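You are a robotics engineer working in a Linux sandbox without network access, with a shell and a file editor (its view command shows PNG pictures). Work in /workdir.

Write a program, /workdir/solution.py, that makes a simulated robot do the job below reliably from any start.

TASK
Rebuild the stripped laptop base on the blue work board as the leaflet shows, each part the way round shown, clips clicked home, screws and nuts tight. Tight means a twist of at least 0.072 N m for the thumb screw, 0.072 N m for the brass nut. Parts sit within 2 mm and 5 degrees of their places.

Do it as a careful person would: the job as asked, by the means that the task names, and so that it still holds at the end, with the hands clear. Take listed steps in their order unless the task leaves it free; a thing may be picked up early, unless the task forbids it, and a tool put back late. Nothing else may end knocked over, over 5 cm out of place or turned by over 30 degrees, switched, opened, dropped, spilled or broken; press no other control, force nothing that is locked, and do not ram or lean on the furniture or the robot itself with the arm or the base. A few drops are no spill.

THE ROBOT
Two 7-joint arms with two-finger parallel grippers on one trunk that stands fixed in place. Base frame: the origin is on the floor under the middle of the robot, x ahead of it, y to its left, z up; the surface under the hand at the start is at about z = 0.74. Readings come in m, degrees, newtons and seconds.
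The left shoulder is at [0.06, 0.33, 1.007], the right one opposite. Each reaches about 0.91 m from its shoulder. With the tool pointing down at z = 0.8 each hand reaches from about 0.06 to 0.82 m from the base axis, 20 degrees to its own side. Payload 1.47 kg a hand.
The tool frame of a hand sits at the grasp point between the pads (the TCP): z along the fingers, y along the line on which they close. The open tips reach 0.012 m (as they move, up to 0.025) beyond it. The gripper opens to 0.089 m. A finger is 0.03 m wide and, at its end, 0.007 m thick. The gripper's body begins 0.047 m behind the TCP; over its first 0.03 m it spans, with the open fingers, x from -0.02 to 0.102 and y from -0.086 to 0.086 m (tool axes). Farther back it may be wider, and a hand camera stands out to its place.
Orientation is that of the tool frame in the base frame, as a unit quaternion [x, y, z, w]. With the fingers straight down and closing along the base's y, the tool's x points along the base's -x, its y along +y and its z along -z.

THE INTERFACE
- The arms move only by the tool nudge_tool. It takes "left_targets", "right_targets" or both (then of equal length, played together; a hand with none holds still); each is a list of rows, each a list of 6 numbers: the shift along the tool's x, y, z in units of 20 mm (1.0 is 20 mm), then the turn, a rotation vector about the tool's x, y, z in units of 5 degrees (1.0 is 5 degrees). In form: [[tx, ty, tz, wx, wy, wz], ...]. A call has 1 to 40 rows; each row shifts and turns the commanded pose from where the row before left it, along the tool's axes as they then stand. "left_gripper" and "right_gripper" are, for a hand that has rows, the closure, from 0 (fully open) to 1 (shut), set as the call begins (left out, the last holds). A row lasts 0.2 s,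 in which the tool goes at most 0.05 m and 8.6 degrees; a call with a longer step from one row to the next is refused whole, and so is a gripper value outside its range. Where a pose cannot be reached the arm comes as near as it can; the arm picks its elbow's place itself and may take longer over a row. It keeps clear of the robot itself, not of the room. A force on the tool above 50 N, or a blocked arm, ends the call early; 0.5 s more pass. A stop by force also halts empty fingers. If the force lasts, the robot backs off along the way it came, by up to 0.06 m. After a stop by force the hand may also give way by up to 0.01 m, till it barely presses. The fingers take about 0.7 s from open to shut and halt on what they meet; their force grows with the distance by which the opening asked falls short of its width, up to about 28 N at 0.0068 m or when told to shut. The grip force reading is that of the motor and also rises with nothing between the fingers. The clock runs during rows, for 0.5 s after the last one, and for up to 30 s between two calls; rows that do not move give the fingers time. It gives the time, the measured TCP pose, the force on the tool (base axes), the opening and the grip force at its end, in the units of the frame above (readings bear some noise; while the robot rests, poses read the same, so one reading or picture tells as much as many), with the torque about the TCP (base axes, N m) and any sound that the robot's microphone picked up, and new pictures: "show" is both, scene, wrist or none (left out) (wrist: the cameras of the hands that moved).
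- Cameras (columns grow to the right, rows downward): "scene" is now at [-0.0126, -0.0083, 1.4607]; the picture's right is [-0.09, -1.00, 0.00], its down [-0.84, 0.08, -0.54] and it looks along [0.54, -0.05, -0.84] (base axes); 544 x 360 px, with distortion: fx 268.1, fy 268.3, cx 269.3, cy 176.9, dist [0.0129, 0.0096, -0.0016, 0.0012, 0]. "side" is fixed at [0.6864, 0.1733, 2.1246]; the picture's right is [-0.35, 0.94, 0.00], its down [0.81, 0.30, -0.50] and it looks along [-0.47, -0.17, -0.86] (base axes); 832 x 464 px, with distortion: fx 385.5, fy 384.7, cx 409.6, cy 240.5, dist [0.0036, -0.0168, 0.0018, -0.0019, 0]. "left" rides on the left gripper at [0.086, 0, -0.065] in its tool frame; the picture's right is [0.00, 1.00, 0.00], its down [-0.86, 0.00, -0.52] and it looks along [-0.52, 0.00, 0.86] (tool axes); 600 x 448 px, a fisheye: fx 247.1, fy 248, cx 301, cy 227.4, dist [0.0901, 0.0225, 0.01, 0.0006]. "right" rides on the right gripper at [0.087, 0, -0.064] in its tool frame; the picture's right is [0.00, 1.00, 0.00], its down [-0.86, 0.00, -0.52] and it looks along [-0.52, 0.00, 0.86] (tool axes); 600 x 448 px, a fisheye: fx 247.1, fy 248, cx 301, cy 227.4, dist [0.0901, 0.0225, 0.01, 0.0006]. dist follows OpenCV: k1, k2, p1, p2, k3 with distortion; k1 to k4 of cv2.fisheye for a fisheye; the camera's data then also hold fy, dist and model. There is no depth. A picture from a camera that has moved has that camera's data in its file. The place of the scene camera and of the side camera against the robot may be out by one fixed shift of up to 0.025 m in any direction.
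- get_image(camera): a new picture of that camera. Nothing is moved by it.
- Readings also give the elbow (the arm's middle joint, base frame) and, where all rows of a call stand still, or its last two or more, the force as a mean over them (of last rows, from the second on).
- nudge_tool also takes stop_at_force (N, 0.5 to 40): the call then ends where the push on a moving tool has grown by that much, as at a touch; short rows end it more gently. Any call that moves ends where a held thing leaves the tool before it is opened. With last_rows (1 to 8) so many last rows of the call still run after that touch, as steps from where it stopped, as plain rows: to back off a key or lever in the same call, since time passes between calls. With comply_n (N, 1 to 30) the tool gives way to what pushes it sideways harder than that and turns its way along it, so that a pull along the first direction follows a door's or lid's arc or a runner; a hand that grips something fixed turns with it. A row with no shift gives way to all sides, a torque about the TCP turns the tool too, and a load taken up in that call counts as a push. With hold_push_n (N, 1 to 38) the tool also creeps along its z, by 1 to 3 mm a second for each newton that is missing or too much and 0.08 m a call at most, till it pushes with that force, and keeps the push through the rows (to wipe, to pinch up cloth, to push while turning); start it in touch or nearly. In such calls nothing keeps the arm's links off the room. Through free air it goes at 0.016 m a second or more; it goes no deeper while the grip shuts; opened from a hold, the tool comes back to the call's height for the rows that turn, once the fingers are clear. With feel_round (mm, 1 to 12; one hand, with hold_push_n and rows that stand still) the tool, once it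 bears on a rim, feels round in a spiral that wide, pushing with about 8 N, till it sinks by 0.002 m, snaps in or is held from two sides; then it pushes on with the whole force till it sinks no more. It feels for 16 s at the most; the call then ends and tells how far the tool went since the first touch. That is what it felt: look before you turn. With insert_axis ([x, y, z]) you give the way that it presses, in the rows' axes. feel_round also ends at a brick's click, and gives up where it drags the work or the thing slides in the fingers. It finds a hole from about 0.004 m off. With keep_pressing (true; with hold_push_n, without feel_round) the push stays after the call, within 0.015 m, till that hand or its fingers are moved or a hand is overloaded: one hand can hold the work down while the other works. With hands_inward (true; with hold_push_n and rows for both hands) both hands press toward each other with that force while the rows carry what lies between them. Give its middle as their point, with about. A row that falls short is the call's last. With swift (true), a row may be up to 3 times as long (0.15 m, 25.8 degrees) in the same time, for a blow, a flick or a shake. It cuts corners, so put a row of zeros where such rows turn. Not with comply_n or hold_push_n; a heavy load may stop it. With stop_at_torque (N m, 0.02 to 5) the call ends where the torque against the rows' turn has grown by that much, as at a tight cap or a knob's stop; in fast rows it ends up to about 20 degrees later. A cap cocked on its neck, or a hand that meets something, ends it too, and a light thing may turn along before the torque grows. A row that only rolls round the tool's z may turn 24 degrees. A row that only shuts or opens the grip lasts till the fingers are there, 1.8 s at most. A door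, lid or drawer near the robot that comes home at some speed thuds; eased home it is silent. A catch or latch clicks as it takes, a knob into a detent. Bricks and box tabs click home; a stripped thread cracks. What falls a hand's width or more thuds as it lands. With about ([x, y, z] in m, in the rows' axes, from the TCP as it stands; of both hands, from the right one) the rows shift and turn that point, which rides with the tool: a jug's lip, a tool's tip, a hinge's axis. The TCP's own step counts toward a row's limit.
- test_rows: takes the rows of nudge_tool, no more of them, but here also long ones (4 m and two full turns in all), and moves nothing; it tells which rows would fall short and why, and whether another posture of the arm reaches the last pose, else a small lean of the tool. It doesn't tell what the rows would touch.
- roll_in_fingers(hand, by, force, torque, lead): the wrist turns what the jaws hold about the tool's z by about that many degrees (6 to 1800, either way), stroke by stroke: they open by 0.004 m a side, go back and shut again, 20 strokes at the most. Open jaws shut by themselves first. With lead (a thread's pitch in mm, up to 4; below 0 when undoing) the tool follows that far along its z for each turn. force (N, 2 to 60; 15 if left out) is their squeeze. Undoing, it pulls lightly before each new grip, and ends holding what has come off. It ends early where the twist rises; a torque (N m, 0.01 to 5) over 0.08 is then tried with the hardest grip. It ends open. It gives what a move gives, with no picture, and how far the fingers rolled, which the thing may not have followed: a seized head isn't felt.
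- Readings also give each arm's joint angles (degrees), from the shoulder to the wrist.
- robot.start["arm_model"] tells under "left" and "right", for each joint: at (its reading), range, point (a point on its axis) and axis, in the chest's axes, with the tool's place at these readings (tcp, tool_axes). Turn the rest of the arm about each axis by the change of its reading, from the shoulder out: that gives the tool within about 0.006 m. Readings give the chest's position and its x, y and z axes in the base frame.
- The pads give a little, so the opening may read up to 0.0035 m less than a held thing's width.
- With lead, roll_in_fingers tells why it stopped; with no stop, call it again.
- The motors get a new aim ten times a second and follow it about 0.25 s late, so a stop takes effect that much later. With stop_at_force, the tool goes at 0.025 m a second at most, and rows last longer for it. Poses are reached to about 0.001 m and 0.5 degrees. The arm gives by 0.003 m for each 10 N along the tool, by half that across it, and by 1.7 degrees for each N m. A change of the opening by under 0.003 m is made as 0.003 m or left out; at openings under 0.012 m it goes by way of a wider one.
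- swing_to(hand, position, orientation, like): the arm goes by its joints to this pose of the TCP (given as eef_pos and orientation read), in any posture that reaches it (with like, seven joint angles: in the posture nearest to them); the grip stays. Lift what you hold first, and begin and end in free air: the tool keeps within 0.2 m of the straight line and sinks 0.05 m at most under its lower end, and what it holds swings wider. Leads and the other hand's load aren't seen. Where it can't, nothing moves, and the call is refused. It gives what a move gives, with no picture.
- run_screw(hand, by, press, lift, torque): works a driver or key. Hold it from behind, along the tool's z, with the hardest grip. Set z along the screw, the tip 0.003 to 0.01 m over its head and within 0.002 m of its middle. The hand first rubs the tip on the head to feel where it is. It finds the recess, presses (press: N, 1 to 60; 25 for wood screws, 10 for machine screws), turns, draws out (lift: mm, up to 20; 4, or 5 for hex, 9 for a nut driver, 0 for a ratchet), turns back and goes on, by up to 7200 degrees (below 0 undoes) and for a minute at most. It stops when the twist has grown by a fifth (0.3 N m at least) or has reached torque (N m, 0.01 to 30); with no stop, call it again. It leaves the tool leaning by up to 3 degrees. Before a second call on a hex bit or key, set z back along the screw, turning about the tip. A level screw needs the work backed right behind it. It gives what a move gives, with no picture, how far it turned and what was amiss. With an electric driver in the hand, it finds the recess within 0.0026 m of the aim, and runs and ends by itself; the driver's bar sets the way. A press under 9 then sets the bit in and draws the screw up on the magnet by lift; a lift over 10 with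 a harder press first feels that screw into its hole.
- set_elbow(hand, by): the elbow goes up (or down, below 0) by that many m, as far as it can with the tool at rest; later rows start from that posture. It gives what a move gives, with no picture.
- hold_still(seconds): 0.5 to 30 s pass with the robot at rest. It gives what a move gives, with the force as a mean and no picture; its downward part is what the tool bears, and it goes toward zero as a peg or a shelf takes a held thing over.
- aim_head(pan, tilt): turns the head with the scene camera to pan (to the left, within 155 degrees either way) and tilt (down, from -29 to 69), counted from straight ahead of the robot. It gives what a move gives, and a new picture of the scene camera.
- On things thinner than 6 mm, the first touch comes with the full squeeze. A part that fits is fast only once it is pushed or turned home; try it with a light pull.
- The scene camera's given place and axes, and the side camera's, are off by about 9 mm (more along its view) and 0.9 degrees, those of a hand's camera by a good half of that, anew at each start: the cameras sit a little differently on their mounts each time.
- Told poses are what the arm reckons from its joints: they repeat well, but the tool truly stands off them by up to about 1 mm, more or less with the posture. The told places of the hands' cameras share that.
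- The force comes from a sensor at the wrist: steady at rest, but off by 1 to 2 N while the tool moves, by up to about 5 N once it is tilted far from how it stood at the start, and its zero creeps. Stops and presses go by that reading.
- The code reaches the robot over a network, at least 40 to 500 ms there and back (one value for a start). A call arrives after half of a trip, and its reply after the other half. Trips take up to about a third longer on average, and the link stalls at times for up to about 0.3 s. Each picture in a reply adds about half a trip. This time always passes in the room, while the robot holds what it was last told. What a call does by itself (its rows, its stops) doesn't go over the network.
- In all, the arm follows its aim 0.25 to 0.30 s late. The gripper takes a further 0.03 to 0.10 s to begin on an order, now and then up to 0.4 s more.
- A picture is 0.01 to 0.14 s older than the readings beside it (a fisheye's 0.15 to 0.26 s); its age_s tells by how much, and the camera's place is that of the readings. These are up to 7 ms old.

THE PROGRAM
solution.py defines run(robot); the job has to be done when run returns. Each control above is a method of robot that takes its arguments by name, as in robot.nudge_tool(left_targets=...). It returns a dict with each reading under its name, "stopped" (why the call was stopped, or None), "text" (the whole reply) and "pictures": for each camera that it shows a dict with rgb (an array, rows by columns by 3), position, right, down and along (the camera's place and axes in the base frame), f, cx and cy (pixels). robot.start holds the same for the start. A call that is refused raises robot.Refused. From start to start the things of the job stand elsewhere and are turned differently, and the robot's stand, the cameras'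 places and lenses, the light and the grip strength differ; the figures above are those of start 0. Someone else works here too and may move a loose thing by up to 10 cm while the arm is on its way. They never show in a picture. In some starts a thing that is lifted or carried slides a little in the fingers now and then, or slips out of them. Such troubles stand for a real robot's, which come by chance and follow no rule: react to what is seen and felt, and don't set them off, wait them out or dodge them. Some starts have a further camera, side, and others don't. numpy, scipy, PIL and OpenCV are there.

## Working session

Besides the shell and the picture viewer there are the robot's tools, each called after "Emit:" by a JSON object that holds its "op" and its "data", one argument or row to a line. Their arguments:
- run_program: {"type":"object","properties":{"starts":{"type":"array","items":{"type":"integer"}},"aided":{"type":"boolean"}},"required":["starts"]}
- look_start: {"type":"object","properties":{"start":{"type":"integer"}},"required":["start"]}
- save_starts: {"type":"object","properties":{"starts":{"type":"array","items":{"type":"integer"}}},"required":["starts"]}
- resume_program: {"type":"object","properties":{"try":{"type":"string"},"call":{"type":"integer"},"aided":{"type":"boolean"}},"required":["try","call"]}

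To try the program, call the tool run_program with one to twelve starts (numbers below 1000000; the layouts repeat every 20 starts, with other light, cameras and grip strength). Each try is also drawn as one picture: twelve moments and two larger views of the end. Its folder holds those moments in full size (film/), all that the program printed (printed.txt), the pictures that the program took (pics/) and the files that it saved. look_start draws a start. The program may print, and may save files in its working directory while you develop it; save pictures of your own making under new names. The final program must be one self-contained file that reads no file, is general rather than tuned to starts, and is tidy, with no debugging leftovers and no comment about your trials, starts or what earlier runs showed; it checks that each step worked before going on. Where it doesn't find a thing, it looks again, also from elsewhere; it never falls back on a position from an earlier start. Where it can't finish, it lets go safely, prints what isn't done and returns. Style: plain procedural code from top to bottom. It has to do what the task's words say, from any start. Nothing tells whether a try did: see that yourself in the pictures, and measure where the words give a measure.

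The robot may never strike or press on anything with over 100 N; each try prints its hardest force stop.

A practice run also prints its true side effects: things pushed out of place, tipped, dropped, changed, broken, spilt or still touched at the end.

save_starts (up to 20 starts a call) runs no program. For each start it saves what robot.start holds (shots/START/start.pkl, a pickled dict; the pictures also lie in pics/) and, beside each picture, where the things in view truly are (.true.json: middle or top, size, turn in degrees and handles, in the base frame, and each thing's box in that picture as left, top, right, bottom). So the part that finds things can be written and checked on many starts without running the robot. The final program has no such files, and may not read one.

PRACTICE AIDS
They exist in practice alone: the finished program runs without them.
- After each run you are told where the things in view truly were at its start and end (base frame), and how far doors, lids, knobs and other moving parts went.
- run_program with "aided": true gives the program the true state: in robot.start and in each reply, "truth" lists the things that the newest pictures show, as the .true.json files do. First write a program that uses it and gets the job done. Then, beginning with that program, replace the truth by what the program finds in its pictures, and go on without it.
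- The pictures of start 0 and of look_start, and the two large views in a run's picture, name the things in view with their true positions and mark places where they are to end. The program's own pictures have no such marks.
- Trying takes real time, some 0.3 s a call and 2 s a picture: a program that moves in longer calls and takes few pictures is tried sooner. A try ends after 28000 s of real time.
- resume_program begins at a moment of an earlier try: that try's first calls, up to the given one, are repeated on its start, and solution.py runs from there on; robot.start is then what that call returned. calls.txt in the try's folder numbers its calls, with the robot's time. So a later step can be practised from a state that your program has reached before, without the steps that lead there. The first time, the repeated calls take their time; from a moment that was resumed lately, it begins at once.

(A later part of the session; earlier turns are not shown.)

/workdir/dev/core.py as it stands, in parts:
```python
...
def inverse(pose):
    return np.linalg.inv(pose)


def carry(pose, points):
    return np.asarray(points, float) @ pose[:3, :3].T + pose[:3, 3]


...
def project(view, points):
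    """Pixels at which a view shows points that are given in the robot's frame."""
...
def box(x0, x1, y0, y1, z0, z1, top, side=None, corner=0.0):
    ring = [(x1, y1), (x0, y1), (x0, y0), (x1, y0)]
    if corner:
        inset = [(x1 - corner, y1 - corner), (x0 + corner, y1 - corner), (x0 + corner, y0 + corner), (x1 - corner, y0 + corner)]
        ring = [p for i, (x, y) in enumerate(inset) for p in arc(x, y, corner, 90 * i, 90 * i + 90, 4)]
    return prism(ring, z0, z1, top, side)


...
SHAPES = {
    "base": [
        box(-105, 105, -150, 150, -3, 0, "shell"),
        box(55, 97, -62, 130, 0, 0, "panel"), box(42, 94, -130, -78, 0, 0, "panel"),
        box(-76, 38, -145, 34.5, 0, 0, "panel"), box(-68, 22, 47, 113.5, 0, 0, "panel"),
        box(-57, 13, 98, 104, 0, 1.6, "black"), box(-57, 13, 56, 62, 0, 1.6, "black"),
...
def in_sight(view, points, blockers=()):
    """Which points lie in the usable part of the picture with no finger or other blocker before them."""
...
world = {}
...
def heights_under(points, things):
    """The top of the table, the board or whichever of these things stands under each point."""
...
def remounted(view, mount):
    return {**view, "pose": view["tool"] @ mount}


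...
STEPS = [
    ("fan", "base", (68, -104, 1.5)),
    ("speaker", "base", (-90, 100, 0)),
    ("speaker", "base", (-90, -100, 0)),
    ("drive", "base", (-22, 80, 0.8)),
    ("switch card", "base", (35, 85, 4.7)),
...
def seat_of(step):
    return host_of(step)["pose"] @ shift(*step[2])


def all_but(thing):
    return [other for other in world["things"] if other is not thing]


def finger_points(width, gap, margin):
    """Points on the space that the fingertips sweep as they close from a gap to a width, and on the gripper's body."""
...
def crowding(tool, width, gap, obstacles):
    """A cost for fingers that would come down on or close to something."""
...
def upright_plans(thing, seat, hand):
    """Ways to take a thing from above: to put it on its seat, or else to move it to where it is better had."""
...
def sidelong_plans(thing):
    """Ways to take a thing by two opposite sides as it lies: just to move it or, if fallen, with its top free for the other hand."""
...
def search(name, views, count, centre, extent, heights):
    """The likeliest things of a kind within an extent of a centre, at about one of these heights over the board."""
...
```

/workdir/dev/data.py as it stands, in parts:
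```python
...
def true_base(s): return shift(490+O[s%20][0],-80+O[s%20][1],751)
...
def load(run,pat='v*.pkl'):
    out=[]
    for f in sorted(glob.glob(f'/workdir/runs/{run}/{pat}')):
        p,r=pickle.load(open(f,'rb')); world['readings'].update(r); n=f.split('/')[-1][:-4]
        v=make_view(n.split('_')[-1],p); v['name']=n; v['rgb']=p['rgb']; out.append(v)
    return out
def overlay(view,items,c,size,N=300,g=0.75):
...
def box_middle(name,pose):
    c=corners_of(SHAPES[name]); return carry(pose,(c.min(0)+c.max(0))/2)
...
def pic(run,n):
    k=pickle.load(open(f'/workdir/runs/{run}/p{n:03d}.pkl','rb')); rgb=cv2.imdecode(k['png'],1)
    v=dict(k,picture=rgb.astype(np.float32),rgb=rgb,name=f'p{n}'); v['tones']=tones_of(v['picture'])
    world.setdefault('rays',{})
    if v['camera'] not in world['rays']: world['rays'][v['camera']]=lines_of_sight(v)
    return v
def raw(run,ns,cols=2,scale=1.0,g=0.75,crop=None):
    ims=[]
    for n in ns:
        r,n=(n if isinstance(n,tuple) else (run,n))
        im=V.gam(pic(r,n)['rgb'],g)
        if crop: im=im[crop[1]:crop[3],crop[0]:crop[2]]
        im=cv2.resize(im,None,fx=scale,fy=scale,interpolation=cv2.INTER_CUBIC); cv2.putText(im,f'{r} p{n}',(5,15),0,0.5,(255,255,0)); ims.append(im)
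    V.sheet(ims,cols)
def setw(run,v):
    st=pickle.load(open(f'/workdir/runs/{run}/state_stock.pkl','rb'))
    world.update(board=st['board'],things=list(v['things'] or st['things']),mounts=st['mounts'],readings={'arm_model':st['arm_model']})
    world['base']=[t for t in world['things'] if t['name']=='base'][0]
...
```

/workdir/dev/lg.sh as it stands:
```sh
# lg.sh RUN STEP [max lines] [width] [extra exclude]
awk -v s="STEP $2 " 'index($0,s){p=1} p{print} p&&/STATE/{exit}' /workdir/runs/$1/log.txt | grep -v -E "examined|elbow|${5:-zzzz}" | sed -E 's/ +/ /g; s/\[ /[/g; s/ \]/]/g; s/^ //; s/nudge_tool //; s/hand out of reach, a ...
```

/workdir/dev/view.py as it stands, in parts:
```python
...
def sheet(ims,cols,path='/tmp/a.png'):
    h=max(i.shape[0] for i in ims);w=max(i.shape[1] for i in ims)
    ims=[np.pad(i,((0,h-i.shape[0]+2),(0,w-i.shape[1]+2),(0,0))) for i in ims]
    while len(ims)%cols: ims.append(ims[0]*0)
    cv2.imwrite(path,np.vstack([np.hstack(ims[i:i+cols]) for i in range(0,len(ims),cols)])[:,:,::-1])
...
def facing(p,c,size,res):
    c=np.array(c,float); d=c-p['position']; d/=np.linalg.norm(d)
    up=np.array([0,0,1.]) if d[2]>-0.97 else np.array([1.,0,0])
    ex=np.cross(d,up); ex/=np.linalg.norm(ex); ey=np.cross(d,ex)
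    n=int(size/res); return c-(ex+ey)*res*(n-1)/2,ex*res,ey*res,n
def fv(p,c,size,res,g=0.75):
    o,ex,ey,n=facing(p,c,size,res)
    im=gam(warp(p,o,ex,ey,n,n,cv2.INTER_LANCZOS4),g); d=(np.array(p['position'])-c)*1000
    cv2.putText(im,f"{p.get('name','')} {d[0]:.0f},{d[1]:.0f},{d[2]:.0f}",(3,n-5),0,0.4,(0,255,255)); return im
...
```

```bash
cd /workdir/dev; cat > jj.py <<'E'
import sys,re
run,a,b=sys.argv[1],int(sys.argv[2]),int(sys.argv[3])
txt=open(f'/workdir/runs/{run}/replies.txt').read()
for blk in re.split(r'(?m)^#',txt)[1:]:
    n=int(blk.split()[0])
    if a<=n<=b and 'get_image' not in blk.split('\n')[0]:
        g=lambda k:(re.search(k+r': (\[.*?\])',blk) or [0,''])[1]
        print(blk.split('\n')[0][:70].replace('nudge_tool ',''),'\n   L',g('left_eef_pos'),g('left_joint angles'),' R',g('right_eef_pos'),g('right_joint angles'))
E
python jj.py 013_start101 72 104; python - <<'E'
import pickle
st=pickle.load(open('/workdir/shots/1/start.pkl','rb'))
for h in ('left','right'): print(h, st['arm_model'][h]['range'], st['arm_model'][h]['point'])
E
```

```text
73 {'stop_at_force': 12, 'right_targets': 3} 
   L [0.3992, 0.5194, 0.8984] [29.9, -18.9, -57.1, 139.3, -19.9, 52.9, -104.5]  R [0.2345, 0.3111, 0.788] [65.3, 51.0, 14.3, 72.6, -13.2, 58.0, -60.1]
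74 {'right_targets': 32} 
   L [0.3992, 0.5193, 0.8985] [29.8, -18.9, -57.1, 139.3, -19.9, 52.9, -104.6]  R [0.4114, -0.2153, 0.8225] [30.7, -1.6, -27.9, 149.2, 53.6, 44.4, 49.2]
75 {'left_gripper': 0.48977547237243824, 'left_targets': 18 
   L [0.408, -0.1188, 0.8104] [87.6, 34.0, -48.9, 126.3, 114.6, 58.6, -134.3]  R [0.4118, -0.2156, 0.8222] [30.6, -1.2, -28.0, 148.8, 53.2, 44.9, 49.7]
77 {'left_gripper': 0.48977547237243824, 'left_targets': 4} 
   L [0.4122, -0.1509, 0.8416] [89.2, 32.2, -48.6, 121.8, 111.8, 54.4, -128.4]  R [0.4118, -0.2156, 0.8222] [30.6, -1.2, -28.0, 148.8, 53.2, 44.9, 49.7]
79 {'left_gripper': 0.7713070039039698, 'left_targets': 3} 
   L [0.4127, -0.1546, 0.839] [89.0, 33.0, -48.1, 121.2, 112.3, 54.4, -128.3]  R [0.4118, -0.2155, 0.8222] [30.6, -1.2, -28.0, 148.8, 53.2, 44.9, 49.7]
80 {'stop_at_force': 4, 'left_targets': 4} 
   L [0.412, -0.1682, 0.8306] [89.8, 36.0, -47.9, 119.2, 114.8, 54.3, -127.9]  R [0.4118, -0.2154, 0.8222] [30.6, -1.2, -28.0, 148.8, 53.2, 44.9, 49.7]
81 {'left_gripper': 0.9514871840841499, 'left_targets': 1} 
   L [0.4119, -0.1681, 0.8306] [89.8, 35.9, -47.9, 119.2, 114.8, 54.3, -127.9]  R [0.412, -0.2154, 0.8221] [30.6, -1.2, -28.0, 148.7, 53.2, 44.9, 49.7]
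83 {'right_gripper': 0.7487844813814473, 'right_targets': 1 
   L [0.4121, -0.1681, 0.8305] [89.8, 35.9, -47.9, 119.2, 114.8, 54.3, -127.9]  R [0.4119, -0.2154, 0.822] [30.6, -1.2, -28.0, 148.8, 53.2, 44.9, 49.7]
84 {'right_targets': 5} 
   L [0.4121, -0.1681, 0.8305] [89.8, 35.9, -47.9, 119.2, 114.8, 54.3, -127.9]  R [0.4119, -0.252, 0.8573] [25.9, -7.8, -30.6, 148.1, 41.9, 50.3, 55.0]
85 {'right_targets': 7} 
   L [0.4121, -0.1679, 0.8306] [89.8, 35.9, -47.9, 119.2, 114.8, 54.3, -127.9]  R [0.4, -0.5204, 0.8984] [-2.4, -11.2, -26.3, 139.8, -6.3, 50.4, 107.6]
86 {'stop_at_force': 12, 'left_targets': 3} 
   L [0.4119, -0.1582, 0.8376] [90.1, 33.8, -48.8, 120.9, 113.4, 54.2, -128.2]  R [0.4003, -0.5196, 0.8984] [-2.4, -11.3, -26.3, 139.8, -6.3, 50.4, 107.6]
87 {'left_targets': 25} 
   L [0.3707, -0.0115, 0.8282] [29.6, 38.7, 28.4, 90.7, 158.8, -56.1, -31.2]  R [0.4004, -0.5195, 0.8984] [-2.4, -11.2, -26.3, 139.8, -6.3, 50.3, 107.6]
89 {'left_targets': 5} 
   L [0.3766, 0.0435, 0.803] [22.2, 34.8, 28.8, 101.9, 158.3, -48.9, -34.8]  R [0.4005, -0.52, 0.8981] [-2.4, -11.1, -26.3, 139.8, -6.3, 50.3, 107.5]
91 {'stop_at_force': 4, 'left_targets': 11} 
   L [0.3765, 0.0432, 0.7956] [22.5, 35.6, 28.6, 102.1, 157.7, -48.1, -34.2]  R [0.4005, -0.52, 0.8981] [-2.4, -11.2, -26.3, 139.8, -6.3, 50.3, 107.5]
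92 {'hold_push_n': 5, 'feel_round': 2.5, 'left_targets': 3} 
   L [0.3753, 0.0441, 0.7943] [21.7, 34.9, 29.2, 103.5, 157.5, -46.7, -33.7]  R [0.4006, -0.5199, 0.8981] [-2.4, -11.2, -26.3, 139.8, -6.3, 50.3, 107.5]
93 {'hold_push_n': 1, 'left_targets': 3} 
   L [0.3753, 0.0441, 0.7943] [21.7, 34.9, 29.2, 103.5, 157.5, -46.7, -33.7]  R [0.4005, -0.52, 0.8981] [-2.4, -11.2, -26.3, 139.8, -6.3, 50.3, 107.5]
94 {'stop_at_torque': 0.15, 'left_targets': 18} 
   L [0.3752, 0.043, 0.7936] [-9.0, 88.6, 94.1, 112.2, 91.8, -92.4, -175.3]  R [0.4005, -0.5199, 0.8981] [-2.4, -11.2, -26.3, 139.8, -6.3, 50.3, 107.5]
95 {'left_targets': 5} 
   L [0.3752, 0.043, 0.7936] [-8.9, 90.4, 95.2, 112.1, 90.6, -94.1, -175.3]  R [0.4006, -0.5201, 0.898] [-2.4, -11.2, -26.3, 139.8, -6.3, 50.3, 107.5]
96 {'left_targets': 1} 
   L [0.3752, 0.043, 0.7936] [-8.8, 90.4, 95.2, 112.0, 90.7, -94.1, -175.4]  R [0.4005, -0.52, 0.8981] [-2.4, -11.2, -26.3, 139.8, -6.3, 50.3, 107.5]
97 {'left_gripper': 0.8107214183183842, 'left_targets': 1} 
   L [0.3752, 0.043, 0.7936] [-8.8, 90.4, 95.2, 111.9, 90.8, -94.0, -175.4]  R [0.4005, -0.52, 0.8981] [-2.4, -11.2, -26.3, 139.8, -6.3, 50.3, 107.5]
98 {'left_targets': 6} 
   L [0.3754, 0.0448, 0.8172] [-8.6, 87.3, 96.6, 111.1, 94.3, -94.8, -175.6]  R [0.4005, -0.52, 0.8981] [-2.4, -11.2, -26.3, 139.8, -6.3, 50.3, 107.5]
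100 {'left_gripper': 0.0, 'left_targets': 4} 
   L [0.376, 0.056, 0.8167] [-10.8, 87.2, 96.6, 113.2, 94.5, -94.5, -175.4]  R [0.4005, -0.52, 0.8981] [-2.4, -11.2, -26.3, 139.8, -6.3, 50.3, 107.5]
101 {'left_targets': 3} 
   L [0.3734, 0.0561, 0.8567] [-10.6, 81.4, 99.0, 112.2, 100.3, -94.7, -175.0]  R [0.4005, -0.52, 0.8981] [-2.4, -11.2, -26.3, 139.8, -6.3, 50.3, 107.5]
102 swing_to {'hand': 'left', 'position': [0.3734, 0.0561, 0.8567], 'o 
   L [0.3731, 0.0555, 0.857] [31.8, -0.5, 9.4, 137.2, 0.2, 43.5, -56.4]  R [0.4005, -0.52, 0.8981] [-2.4, -11.2, -26.3, 139.8, -6.3, 50.3, 107.5]
103 {'left_gripper': 0.0, 'left_targets': 4} 
   L [0.3867, 0.1123, 0.8123] [27.8, 1.3, 5.8, 144.6, -0.1, 33.7, -64.8]  R [0.4005, -0.52, 0.8981] [-2.4, -11.2, -26.3, 139.8, -6.3, 50.3, 107.5]
left [[-175.0, 175.0], [-116.0, 118.0], [-175.0, 175.0], [-3.0, 181.0], [-175.0, 175.0], [-95.0, 178.0], [-175.0, 175.0]] [[0.06, 0.33, 0.0], [0.06, 0.33, 0.0], [0.0238, 0.3607, 0.2891], [0.0697, 0.3366, 0.2974], [0.3762, 0.1716, 0.2511], [0.3762, 0.1716, 0.2511], [0.4429, 0.135, 0.1541]]
right [[-175.0, 175.0], [-116.0, 118.0], [-175.0, 175.0], [-3.0, 181.0], [-175.0, 175.0], [-95.0, 178.0], [-175.0, 175.0]] [[0.06, -0.33, 0.0], [0.06, -0.33, 0.0], [-0.0047, -0.4607, 0.2541], [0.0336, -0.4337, 0.2778], [0.3007, -0.2117, 0.3295], [0.3007, -0.2117, 0.3295], [0.3568, -0.1605, 0.2324]]
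```

```bash
cd /workdir/dev; sh lg.sh 013_start105 14 70 200; grep examined ../runs/013_start105/log.txt | sed -E 's/ +/ /g' | sed -n '5,16p' | cut -c1-200
```

```text
105 p043 203.4 STEP 14 memory
108 p044 211.3 plan left put [[0. 0. 25.47] r[127.3 -127.3 0.]] 39 0.17 0.82
110 p045 213.8 plan left put [[0. 0. 25.47] r[-127.3 127.3 0.]] 39 0.08 0.70
112 p045 217.7 down 0.17 [-0.43 -0.2 -0.17] 38.90 [0.4 -0.2 0.]
113 p045 219.3 shut [[0.43 0.1 0.37] r[-0.1 0.1 0.]] 30.00 [0.4 -0.1 0.2] 27.4
114 p046 219.3 in hand [-0.2 0.16 0.03] [-0.03 0.13 0.04]
116 p046 222.9 !! stopped in row 6 (left hand): the held thing left the tool; 
116 p046 222.9 LOST memory [[505.69 101.16 794.96] r[-0. 0.2 0.2]] 21.60
126 p051 233.5 found memory [[465.48 101.33 757.53] r[-4. -16.5 -24.2]] 3.14
128 p052 238.4 plan left move [[-2.95 -0. 27.7] r[127.3 -127.3 -0.]] 27.90 27.76 0.81
130 p053 241.3 plan left put [[-0. -8. 25.47] r[-127.3 127.3 0.]] 33.50 26.74 0.68
132 p054 243.6 plan left put [[-0. -8. 25.47] r[-127.3 127.3 -0.]] 33.50 25.13 0.70
134 p054 247.9 down 4.53 [-0.11 -0.77 -4.53] 33.60 [0.5 0.5 1.9]
138 p055 258.1 plan right move [[-2.95 -0. 27.7] r[-127.3 -127.3 0.]] 27.90 27.79 0.76
140 p056 261.1 plan right move [[-2.95 0. 27.7] r[-127.3 -127.3 0.]] 27.90 27.67 0.68
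142 p056 265.2 down 3.39 [-0.04 0.94 -3.39] 28.10 [0.2 0.1 1.5]
146 p057 274.9 plan left put [[-0. 8. 25.47] r[-127.3 127.3 -0.]] 33.50 22.43 0.80
148 p058 277.7 plan left put [[0. -8. 25.47] r[-127.3 -127.3 0.]] 33.50 23.84 0.67
150 p059 284.8 plan left put [[0. 0. 25.47] r[-127.3 -127.3 -0.]] 33.50 26.23 0.60
152 p060 287.4 plan left put [[0. -8. 25.47] r[127.3 127.3 -0.]] 33.50 26.68 0.67
154 p060 292.3 down 5.46 [-0.73 -0.23 -5.46] 34.10 [0.5 -0.2 1.]
174 p069 320.8 UNWIND 0 [[-97.92 59.39 -0.76] r[-0.2 0. 12.]] [137.2 -26.2 -107. 121.3 -31.3 54.7 4.4]
227 p093 393.3 plan left put [[0. -0. 25.47] r[127.3 127.3 -0.]] 39 0.18 0.78
229 p094 395.9 plan left put [[0. 0. 25.47] r[-127.3 -127.3 0.]] 39 0.07 0.69
231 p094 400.2 down -0.04 [0.34 -0.31 0.04] 38.90 [1. -0.5 -0.1]
232 p094 401.8 shut [[-0.34 0.41 0.06] r[-0.1 -0.4 -0.]] 30.00 [0.7 -0.5 0.2] 27.3
233 p095 401.8 in hand [-0.24 -0.01 0.28] [-0.34 0.24 -0.03]
238 p097 408.5 slip 0.10 0.09 [-1.19 0.12 1.2] [-0.29 -1.05 0.35]
238 p097 408.5 host mainboard [-0.21 0.21 0.58] [0.06 0.04 0.02] 0.45
239 p097 411.9 touch [[0.42 0.4 0.18] r[0.1 0. -0.]] [0.7 0. -0.2] [0.04 0.12 0.] 30.00
244 p099 416.6 host mainboard [-0.13 0.17 -0.06] [0.13 0.03 0.08] 0.47
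244 p099 416.6 CHECK memory [[0.3 0.05 -0.35] r[0.2 -0.1 -0.1]] 0.64 2.82 TRUE [-43. 30. 14.] yaw -90.0 tilt 0
246 p099 424.4 pressed 26 [-1.16 0.98 -0.11] [0.3 0.1 3.2]
247 p099 427.8 !! heard: snap | stops so far: 1, the hardest at 50 N | stopped in row 14 (left hand): the force on the tool passed its limit at 50 N (the readings are from after the stop); 
247 p099 427.8 pressed 38 [-0.66 0.68 -1.01] [1. -0.4 1.5]
248 p099 429.7 !! stops so far: 1, the hardest at 50 N
248 p099 429.7 STATE 14 real 1774
 88 p037 179.3 examined mainboard 1 3.64 0.52 [[ 607.9 -219.48 761.22] r[-0.2 -0.2 0.3]] level 3.61 [[ 607.92 -219.52 761.16] r[-0. -0. 0.3]] [0.6]
 90 p038 181.5 examined mainboard 2 3.57 0.51 [[ 607.81 -219.42 761.44] r[-0.1 -0.3 0.3]] level 3.53 [[ 607.81 -219.44 761.45] r[-0. -0.1 0.3]] [0.6]
 108 p044 211.3 examined memory 1 5.02 0.82 [[384.5 86.66 754.93] r[-0.6 -1. 0.2]] level 5.01 [[384.46 86.67 755.05] r[-0. -0. 0.2]] [1.4]
 110 p045 213.8 examined memory 2 4.96 0.76 [[384.53 86.66 754.98] r[-0.4 -1.2 0.1]] level 4.97 [[384.51 86.66 754.96] r[-0. -0. 0.2]] [1.3]
 118 p047 224.9 examined memory 1 -1.45 0.15 [[504.9 98.51 761.6 ] r[-1.1 0.3 1.5]] level -1.52 [[504.89 98.51 761.66] r[-0. -0. 1.5]] [-1.6]
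 128 p052 238.4 examined memory 1 4.27 0.81 [[465.61 101.78 757.15] r[ -4. -16.7 -24.1]] level 3.25 [[465.31 101.87 755.71] r[ -0. -0. -24.6]] [0.5]
 130 p053 241.3 examined memory 2 3.85 0.74 [[465.66 101.73 757.58] r[ -4.4 -17.8 -24.1]] level 2.43 [[465.21 101.95 756.5 ] r[ -0. -0. -24.7]] [0.1]
 132 p054 243.6 examined memory 3 3.56 0.69 [[465.72 101.66 757.81] r[ -4.7 -18.1 -24.2]] level 1.94 [[465.05 102.03 758.08] r[ 0. -0. -25.]] [-0.1]
 138 p055 258.1 examined memory 1 4.29 0.75 [[465.83 100.92 756.71] r[ -4. -16.7 -24.1]] level 3.26 [[464.79 101.4 756.19] r[ -0. -0. -24.3]] [0.6]
 140 p056 261.1 examined memory 2 3.66 0.68 [[465.92 100.86 757.21] r[ -3.7 -17.5 -24.1]] level 2.06 [[464.69 101.4 758.05] r[ -0. -0. -24.3]] [0.1]
 146 p057 274.9 examined memory 1 4.29 0.80 [[465.95 101.58 757.36] r[ -3.9 -16.9 -24. ]] level 3.22 [[465.64 101.68 756. ] r[ -0. -0. -24.6]] [0.5]
 148 p058 277.7 examined memory 2 3.82 0.72 [[465.95 101.58 757.48] r[ -4.1 -17.2 -24.1]] level 2.49 [[465.58 101.77 756.56] r[ -0. -0. -24.7]] [0.1]
```

```bash
cd /workdir/dev; cat > t.py <<'E'
from data import *
raw('013_start105',[52,53,56,60],2,1.0)
E
python t.py
```

```text
(no output)
```

View /tmp/a.png

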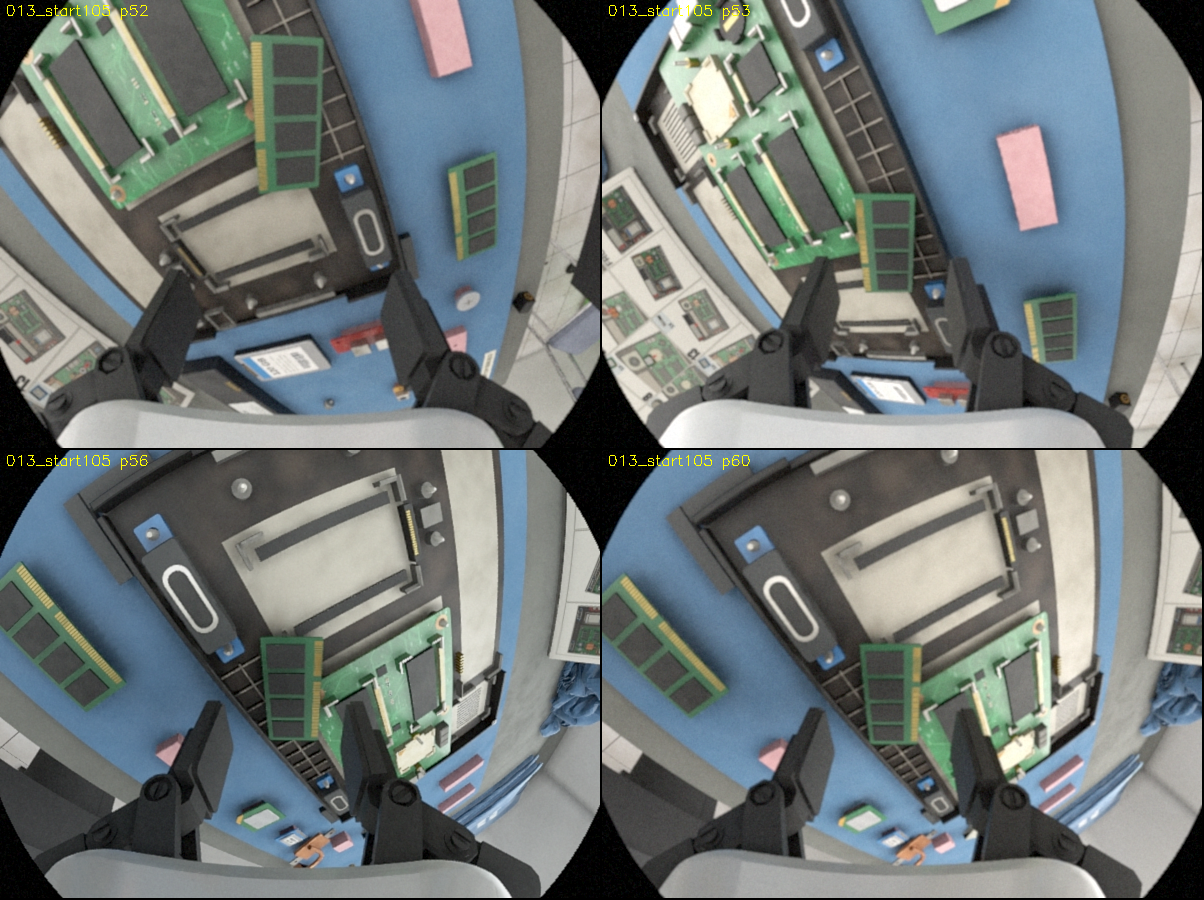

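```bash
cd /workdir/dev; cat > t.py <<'E'
from data import *
run='013_start105'
for n in (52,53,54,55,56,60):
    v=pic(run,n)
    T=v['truth']; T=T['things'] if isinstance(T,dict) else T
    print(n,[(t['centre'],t.get('yaw'),t.get('tilt')) for t in (T or []) if 'memory' in t['name']])
v=pic(run,55); setw(run,v)
print(world['base']['pose'][:3,3], true_base(5)[:3,3])
m=[t for t in world['things'] if t['name']=='memory']
for t in m: print(t['pose'][:3,3], box_middle('memory',t['pose']))
E
python t.py; grep -A28 "^#134 " ../runs/013_start105/replies.txt | cut -c1-200
```

```text
52 [([0.385, 0.188, 0.758], -90.0, 0), ([0.465, 0.101, 0.76], -114.0, 18)]
53 [([0.385, 0.188, 0.758], -90.0, 0), ([0.465, 0.101, 0.76], -114.0, 18)]
54 [([0.385, 0.188, 0.758], -90.0, 0), ([0.465, 0.101, 0.76], -114.0, 18)]
55 [([0.385, 0.188, 0.758], -90.0, 0), ([0.465, 0.101, 0.76], -114.0, 18)]
56 [([0.385, 0.188, 0.758], -90.0, 0), ([0.465, 0.101, 0.76], -114.0, 18)]
60 [([0.385, 0.188, 0.758], -90.0, 0), ([0.465, 0.101, 0.76], -114.0, 18)]
[539.75  70.28 750.57] [540.  70. 751.]
[384.59 188.67 754.43] [384.58 188.67 756.53]
[465.72 101.66 757.81] [465.12 101.96 759.8 ]
#134 nudge_tool {'stop_at_force': 4, 'left_targets': 5}
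time: 247.9
left_eef_pos: [0.4546, 0.0985, 0.7866]
left_orientation: [-0.536, 0.83, -0.136, 0.081]
left_force: [0.5, 0.5, 1.9]
left_moment: [0.03, 0.14, -0.01]
left_finger_gap: 0.0336
left_grasp_force: 0.2
left_joint angles: [12.9, 11.5, 13.5, 145.7, -26.8, 5.4, -62.3]
left_elbow: [0.1629, 0.2941, 1.2841]
right_eef_pos: [0.3993, -0.5196, 0.8986]
right_orientation: [0.837, -0.547, 0.0, 0.001]
right_force: [0.0, 0.2, 0.7]
right_moment: [-0.02, 0.01, -0.01]
right_finger_gap: 0.0888
right_grasp_force: 0.2
right_joint angles: [30.8, -19.3, -57.9, 139.2, -20.7, 53.2, 53.4]
right_elbow: [0.0218, -0.4041, 1.293]
left joints allow a turn about the tool's z of: [150.0, -310.0]
chest position: [-0.0001, 0.0001, 1.0071]
chest axes: [[1.0, 0.0, 0.0001], [0.0, 1.0, 0.0], [-0.0001, 0.0, 1.0]]
head pan, tilt: [4.7, 55.6]
stopped in row 5 (left hand): the force on the tool changed by as much as was asked; the commanded pose now lies on the row's line, as far along as the tool got
#135 nudge_tool {'left_targets': 4}
time: 249.4
left_eef_pos: [0.4457, 0.1035, 0.815]
left_orientation: [-0.534, 0.83, -0.138, 0.081]
left_force: [0.7, -0.1, -0.2]
left_moment: [0.02, 0.07, 0.02]
```

```bash
cd /workdir/dev; cat > t.py <<'E'
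from data import *
run='013_start105'
core.note=lambda *a:None
v=pic(run,55); setw(run,v); world['failed']=[]
world['readings'].update({'left_joint angles':[12.9, 11.5, 13.5, 145.7, -26.8, 5.4, -62.3],'left_eef_pos':[0.4546, 0.0985, 0.7866],'left_orientation':[-0.536, 0.83, -0.136, 0.081]})
m=[t for t in world['things'] if t['name']=='memory'][1]
seat=seat_of(STEPS[14]); obst=all_but(m)
rows=[]
for plan in list(sidelong_plans(m))+list(upright_plans(m,seat,'left')):
    tool=plan['pose']@plan['held']
    for pr in (9,3.5):
        pts=carry(tool,finger_points(plan['width'],plan['width']+pr,0.5)); d=heights_under(pts,obst)+0.2-pts[:,2]
        rows.append((plan['cost']+crowding(tool,plan['width'],plan['width']+pr,obst),plan['cost'],plan['purpose'],plan['width'],pr,plan['held'][:3,3].round(1),d.max(),carry(inverse(world['base']['pose']),pts[d.argmax()])))
rows.sort(key=lambda r:r[0])
for r in rows[:40]: print(f"{r[0]:.1f} {r[1]:.1f} {r[2]} w{r[3]:.0f}+{r[4]} {r[5]} depth {r[6]:.1f} at {r[7].round()}")
print(inverse(world['base']['pose'])@m['pose'])
E
python t.py
```

```text
22.6 1.5 put w30+3.5 [ 0.  -8.  25.5] depth 0.6 at [-92.  48.  -0.]
22.6 1.5 put w30+3.5 [ 0.  -8.  25.5] depth 0.6 at [-92.  48.  -0.]
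25.2 0.3 put w30+3.5 [ 0.   0.  25.5] depth 0.7 at [-89.  55.  -1.]
25.2 0.3 put w30+3.5 [ 0.   0.  25.5] depth 0.7 at [-89.  55.  -1.]
27.0 27.0 move w68+9 [ 0.  -0.  19.7] depth -1.8 at [-68.  79.   2.]
27.0 27.0 move w68+3.5 [ 0.  -0.  19.7] depth -1.9 at [-69.  77.   2.]
27.0 27.0 move w68+9 [ 0.  -0.  19.7] depth -1.8 at [-68.  79.   2.]
27.0 27.0 move w68+3.5 [ 0.  -0.  19.7] depth -1.9 at [-69.  77.   2.]
27.5 27.4 move w68+3.5 [ 0.  -0.  18.4] depth -0.6 at [-69.  77.   1.]
27.5 27.4 move w68+3.5 [ 0.  -0.  18.4] depth -0.6 at [-69.  77.   1.]
27.6 27.4 move w68+9 [ 0.  -0.  18.4] depth -0.6 at [-68.  79.   1.]
27.6 27.4 move w68+9 [ 0.  -0.  18.4] depth -0.6 at [-68.  79.   1.]
27.7 27.7 move w61+9 [-2.9 -0.  23.3] depth -2.7 at [-73.  78.   3.]
27.7 27.7 move w61+3.5 [-2.9 -0.  23.3] depth -2.7 at [-74.  75.   3.]
27.7 27.7 move w19+9 [-2.9 -0.  27.7] depth -1.0 at [-89.  55.   1.]
27.7 27.7 move w19+3.5 [-2.9 -0.  27.7] depth -1.9 at [-87.  54.   2.]
27.7 27.7 move w61+9 [-2.9 -0.  23.3] depth -2.7 at [-73.  78.   3.]
27.7 27.7 move w61+3.5 [-2.9 -0.  23.3] depth -2.7 at [-74.  75.   3.]
27.7 27.7 move w19+9 [-2.9 -0.  27.7] depth -1.0 at [-89.  55.   1.]
27.7 27.7 move w19+3.5 [-2.9 -0.  27.7] depth -1.9 at [-87.  54.   2.]
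27.9 27.9 move w68+9 [ 6.  -0.  19.7] depth -3.7 at [-63.  77.   4.]
27.9 27.9 move w68+3.5 [ 6.  -0.  19.7] depth -3.7 at [-64.  75.   4.]
27.9 27.9 move w68+9 [ 6.  -0.  19.7] depth -3.7 at [-63.  77.   4.]
27.9 27.9 move w68+3.5 [ 6.  -0.  19.7] depth -3.7 at [-64.  75.   4.]
28.3 28.3 move w68+9 [ 6.  -0.  18.4] depth -2.5 at [-63.  77.   3.]
28.3 28.3 move w68+3.5 [ 6.  -0.  18.4] depth -2.5 at [-64.  74.   3.]
28.3 28.3 move w68+9 [ 6.  -0.  18.4] depth -2.5 at [-63.  77.   3.]
28.3 28.3 move w68+3.5 [ 6.  -0.  18.4] depth -2.5 at [-64.  74.   3.]
28.5 28.5 move w68+9 [10.  -0.  19.7] depth -5.0 at [-60.  76.   5.]
28.5 28.5 move w68+3.5 [10.  -0.  19.7] depth -5.0 at [-61.  73.   5.]
28.5 28.5 move w68+9 [10.  -0.  19.7] depth -5.0 at [-60.  76.   5.]
28.5 28.5 move w68+3.5 [10.  -0.  19.7] depth -5.0 at [-61.  73.   5.]
28.6 28.6 move w61+9 [ 3.1 -0.  23.3] depth -2.6 at [-63.  61.   8.]
28.6 28.6 move w61+3.5 [ 3.1 -0.  23.3] depth -2.6 at [-63.  61.   8.]
28.6 28.6 move w19+9 [-2.9 -6.  27.7] depth -1.1 at [-92.  50.   1.]
28.6 28.6 move w19+3.5 [-2.9 -6.  27.7] depth -1.9 at [-89.  49.   2.]
28.6 28.6 move w19+9 [-2.9  6.  27.7] depth -0.9 at [-87.  61.   1.]
28.6 28.6 move w19+3.5 [-2.9  6.  27.7] depth -1.8 at [-84.  60.   2.]
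28.6 28.6 move w61+9 [ 3.1 -0.  23.3] depth -2.6 at [-63.  61.   8.]
28.6 28.6 move w61+3.5 [ 3.1 -0.  23.3] depth -2.6 at [-63.  61.   8.]
[[  0.86   0.42  -0.28 -73.98]
 [ -0.39   0.91   0.15  31.53]
 [  0.32  -0.01   0.95   7.1 ]
 [  0.     0.     0.     1.  ]]
```

```bash
cd /workdir/dev; for r in ../runs/013_*; do echo $r $(grep -o "STEP [0-9]*" $r/log.txt | awk '{printf "%s ",$2}'); done; sh lg.sh 013_start109 12 45 200
```

```text
../runs/013_start100 1 2 7 14 15
../runs/013_start101 7 8
../runs/013_start102 7 8 9
../runs/013_start103 7 10 11 12 13
../runs/013_start104
../runs/013_start105 1 2 7 14 15
../runs/013_start108 7 10 11
../runs/013_start109 7 10 11 12 13
../runs/013_start112
../runs/013_start113
../runs/013_start114 7 10 11 12 13
../runs/013_start115
105 p043 188.1 STEP 12 nut
107 p044 191.5 plan right put [[0. 0. 29.43] r[127.3 127.3 0.]] 21.40 0.12 0.82
109 p045 194.5 plan right put [[-0. -0. 29.43] r[127.3 127.3 0.]] 21.40 0.04 0.95
111 p045 199.3 down -0.70 [0.46 -0.5 0.7] 21.20 [-0.2 0.3 0.3]
112 p045 200.4 shut [[-0.46 0.5 -0.6] r[0.2 -0. -0.]] 11.90 [-0.2 0.4 0.3] 19.5
113 p046 200.4 in hand [-0.12 -0.05 0.34] [0.09 -0.29 0.]
118 p048 210.1 slip 0.26 0.25 [-3.21 -0.01 3.22] [-0.03 -0.76 0.]
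118 p048 210.1 host mainboard [0.29 -0.38 -0.09] [-0.08 0.09 0.08] 0.58
119 p048 213.3 touch [[0.35 -0.06 3.71] r[0. -0.4 0.1]] [-0.1 0.2 0.3] [-0.05 0. 0.] 11.90
120 p048 217.6 turned [[-0.32 -0.87 0.9] r[-0.2 -0.6 -104.5]] [0.8 0.4 3.5] [-0.05 -0.03 0.01]
121 p048 219.2 pulled [[-0.23 -0.11 -2.4] r[-0.4 -0.3 -104.9]] [-0.2 0.2 -2.1]
127 p050 224.8 host mainboard [-0.04 0.33 0.07] [-0.1 -0.01 -0.15] 0.59
127 p050 224.8 CHECK nut [[-0.08 0.13 3.04] r[0.1 -0. 60.3]] 0.75 3.65 TRUE [92. -163. 26.] yaw 129.0 tilt 0
129 p050 229.4 set -0.17 5.00 [0.1 0.5 0.1] [60.2 29.8 -36. 113.4 24.8 44.6 103.]
131 p050 236.7 stroke 49.97 [0. 0.25 -0.67] 11.30 [0. 0.2 -0.1] [-0.09 0.05 -0.02]
133 p050 244.2 stroke 49.89 [0.2 0.25 -0.67] 11.60 [-0.9 -0.2 0.2] [-0.04 0. -0.01]
135 p050 252.7 stroke 50.01 [0.1 -0.15 -0.67] 11.90 [0. -0.3 0.1] [0.06 -0.01 -0.01]
137 p050 260.4 stroke 50.14 [-0.3 -0.05 -0.47] 11.90 [-0.1 0.2 0.2] [-0.02 -0.03 -0.01]
139 p050 270.7 !! roll_in_fingers fingers rolled: 120.0 | strokes: 2
139 p050 270.7 rolled [-0.5 0.05 0.23] 18.80 [0.2 0.1 0.2] [47.4 26. -21.9 114.5 14.4 41.9 89.9]
141 p050 278.6 stroke 49.76 [0.4 -0.05 -0.67] 11.60 [-0.4 0.5 -0.1] [-0.06 0.04 -0.01]
143 p050 286.2 stroke 50.02 [0.2 -0.25 -0.57] 11.90 [-0.2 0.7 0.] [-0.02 0.03 -0.01]
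145 p050 293.8 stroke 49.97 [0.4 -0.55 -0.87] 11.90 [-0.7 0.9 0.2] [-0.11 -0.03 0.01]
147 p050 301.8 stroke 49.74 [0.1 0.05 -0.57] 11.90 [-0.4 -0.6 0.4] [-0.06 0.02 -0.02]
149 p050 315.3 !! roll_in_fingers fingers rolled: 2.0 | strokes: 2 | stopped: the twist at the wrist rose to the torque asked for
149 p050 315.3 rolled [0.6 -0.55 -0.37] 18.30 [0.3 0.4 0.3] [35.5 24.9 -9.5 114.4 6. 41.3 33.]
151 p050 328.8 !! roll_in_fingers fingers rolled: 11.0 | strokes: 2 | stopped: the twist at the wrist rose to the torque asked for
151 p050 328.8 rolled [0.2 0.05 0.13] 18.30 [0.3 0.2 -0.1] [28. 24.3 -1.4 114.8 0.7 40.7 -4.]
155 p052 332.3 host mainboard [-0.37 0.21 0.07] [0.09 0.05 0.52] 0.53
155 p052 332.3 CHECK nut [[-0.27 0.14 0.05] r[1.1 0. 59.8]] 0.60 2.40 TRUE [92. -164. 23.] yaw -171.0 tilt 0
155 p052 332.3 STATE 12 real 1849
```

```bash
cd /workdir/dev; cat > t.py <<'E'
from data import *
run='013_start105'
ims=[]
for n,c in ((52,(-88,20,3)),(56,(-88,20,3)),(4,(-88,0,3)),(5,(-88,0,3)),(9,(-88,0,3)),(10,(-88,0,3))):
    v=pic(run,n); setw(run,v); B=world['base']['pose']
    v=remounted(v,world['mounts'][v['camera']])
    ims.append(overlay(v,[(SHAPES['base'],B),([box(-102,-78,-62,62,0,5,'any')],B)],carry(B,c),150,420,0.55))
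V.sheet(ims,3)
E
python t.py
```

```text
(no output)
```

View /tmp/a.png

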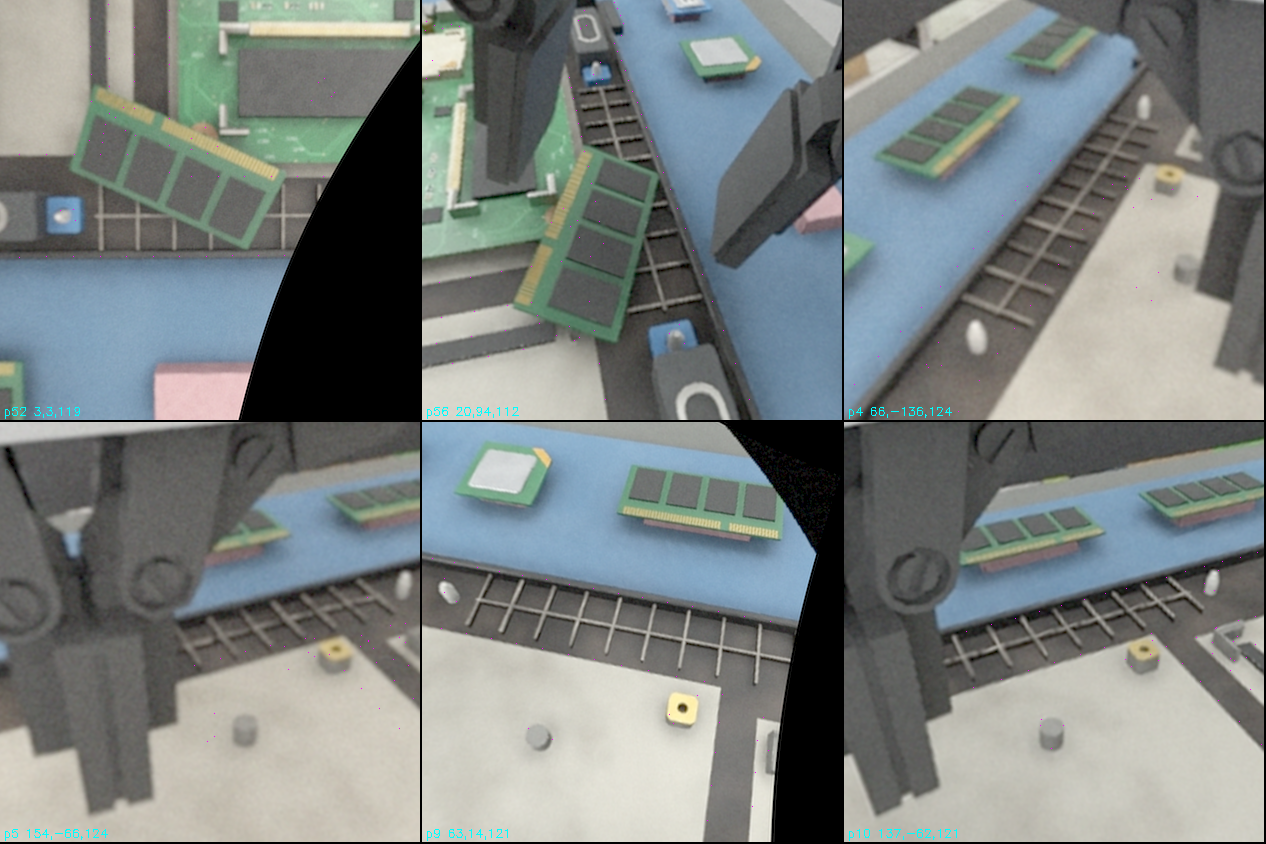

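```bash
cd /workdir/dev; cat >> data.py <<'E'
def wire(v,items,c,size,N=420,g=0.6):
    p=dict(v,rgb=v['picture'].astype(np.uint8),position=v['pose'][:3,3]/1000,right=v['pose'][:3,0],down=v['pose'][:3,1],along=v['pose'][:3,2])
    c=np.array(c)/1000; size/=1000
    im=V.fv(p,c,size,size/N,g).copy(); o,ex,ey,n=V.facing(p,c,size,size/N); d=c-p['position']; d/=np.linalg.norm(d)
    for solids,pose,col in items:
        for s in solids:
            for e in s['edges']:
                if not e[4]: continue
                r=carry(pose,np.array([e[0],e[1]]))/1000-p['position']
                if (r@d).min()<0.01: continue
                q=p['position']+r*((c-p['position'])@d/(r@d))[:,None]-o
                uv=np.c_[q@ex/(ex@ex),q@ey/(ey@ey)]
                cv2.line(im,tuple((uv[0]*16).astype(int)),tuple((uv[1]*16).astype(int)),col,1,cv2.LINE_AA,4)
    return im
E
cat > t.py <<'E'
from data import *
run='013_start105'
ims=[]
for n,c,sz in ((9,(-103,0,3),50),(10,(-103,0,3),50),(4,(-103,0,3),50),(56,(-103,30,3),50),(52,(-103,10,3),50),(3,(-103,-60,3),50)):
    v=pic(run,n); setw(run,v); B=world['base']['pose']
    v=remounted(v,world['mounts'][v['camera']])
    ims.append(wire(v,[([box(-105,-102.3,c[1]-5,c[1]+5,0,5,'any')],B,(255,0,255))],carry(B,c),sz,400,0.45))
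V.sheet(ims,3)
E
python t.py
```

```text
(no output)
```

View /tmp/a.png

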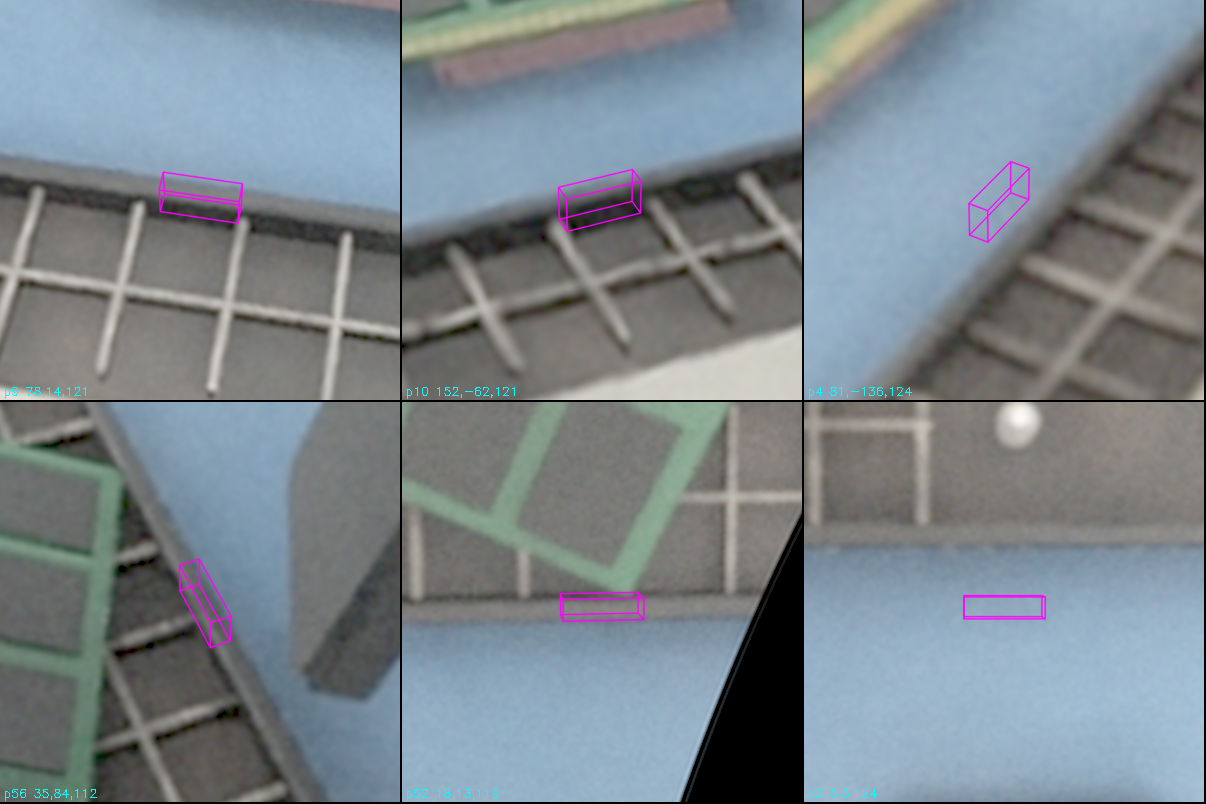

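```bash
cd /workdir/dev; cat > t.py <<'E'
from data import *
run='013_start105'
st=pickle.load(open(f'/workdir/runs/{run}/state_stock.pkl','rb')); B=st['base']['pose']
vs=[pic(run,n) for n in range(1,36)]
setw(run,vs[20])
vs=[remounted(v,world['mounts'][v['camera']]) for v in vs]
ims=[]
for c,out in (((103,30,3),(1,0)),((103,-40,3),(1,0)),((-20,148,3),(0,1)),((30,148,3),(0,1)),((-20,-148,3),(0,-1)),((60,-148,3),(0,-1))):
    w=carry(B,c)
    def cost(v):
        d=v['pose'][:3,3]-w; px=project(v,w[None])[0]
        ok=in_sight(v,w[None])[0] and 60<px[0]<540 and 30<px[1]<300
        return np.linalg.norm(d)+1.2*max(d[:2]@out,-90)+(0 if ok else 1000)
    v=min(vs[:23],key=cost)
    rim=[box(-105,-102.3,-150,150,0,4,'any'),box(102.3,105,-150,150,0,4,'any'),box(-105,105,147.3,150,0,4,'any'),box(-105,105,-150,-147.3,0,4,'any')]
    ims.append(wire(v,[(rim,B,(255,0,255))],w,100,400,0.45))
V.sheet(ims,3)
E
python t.py
```

```text
(no output)
```

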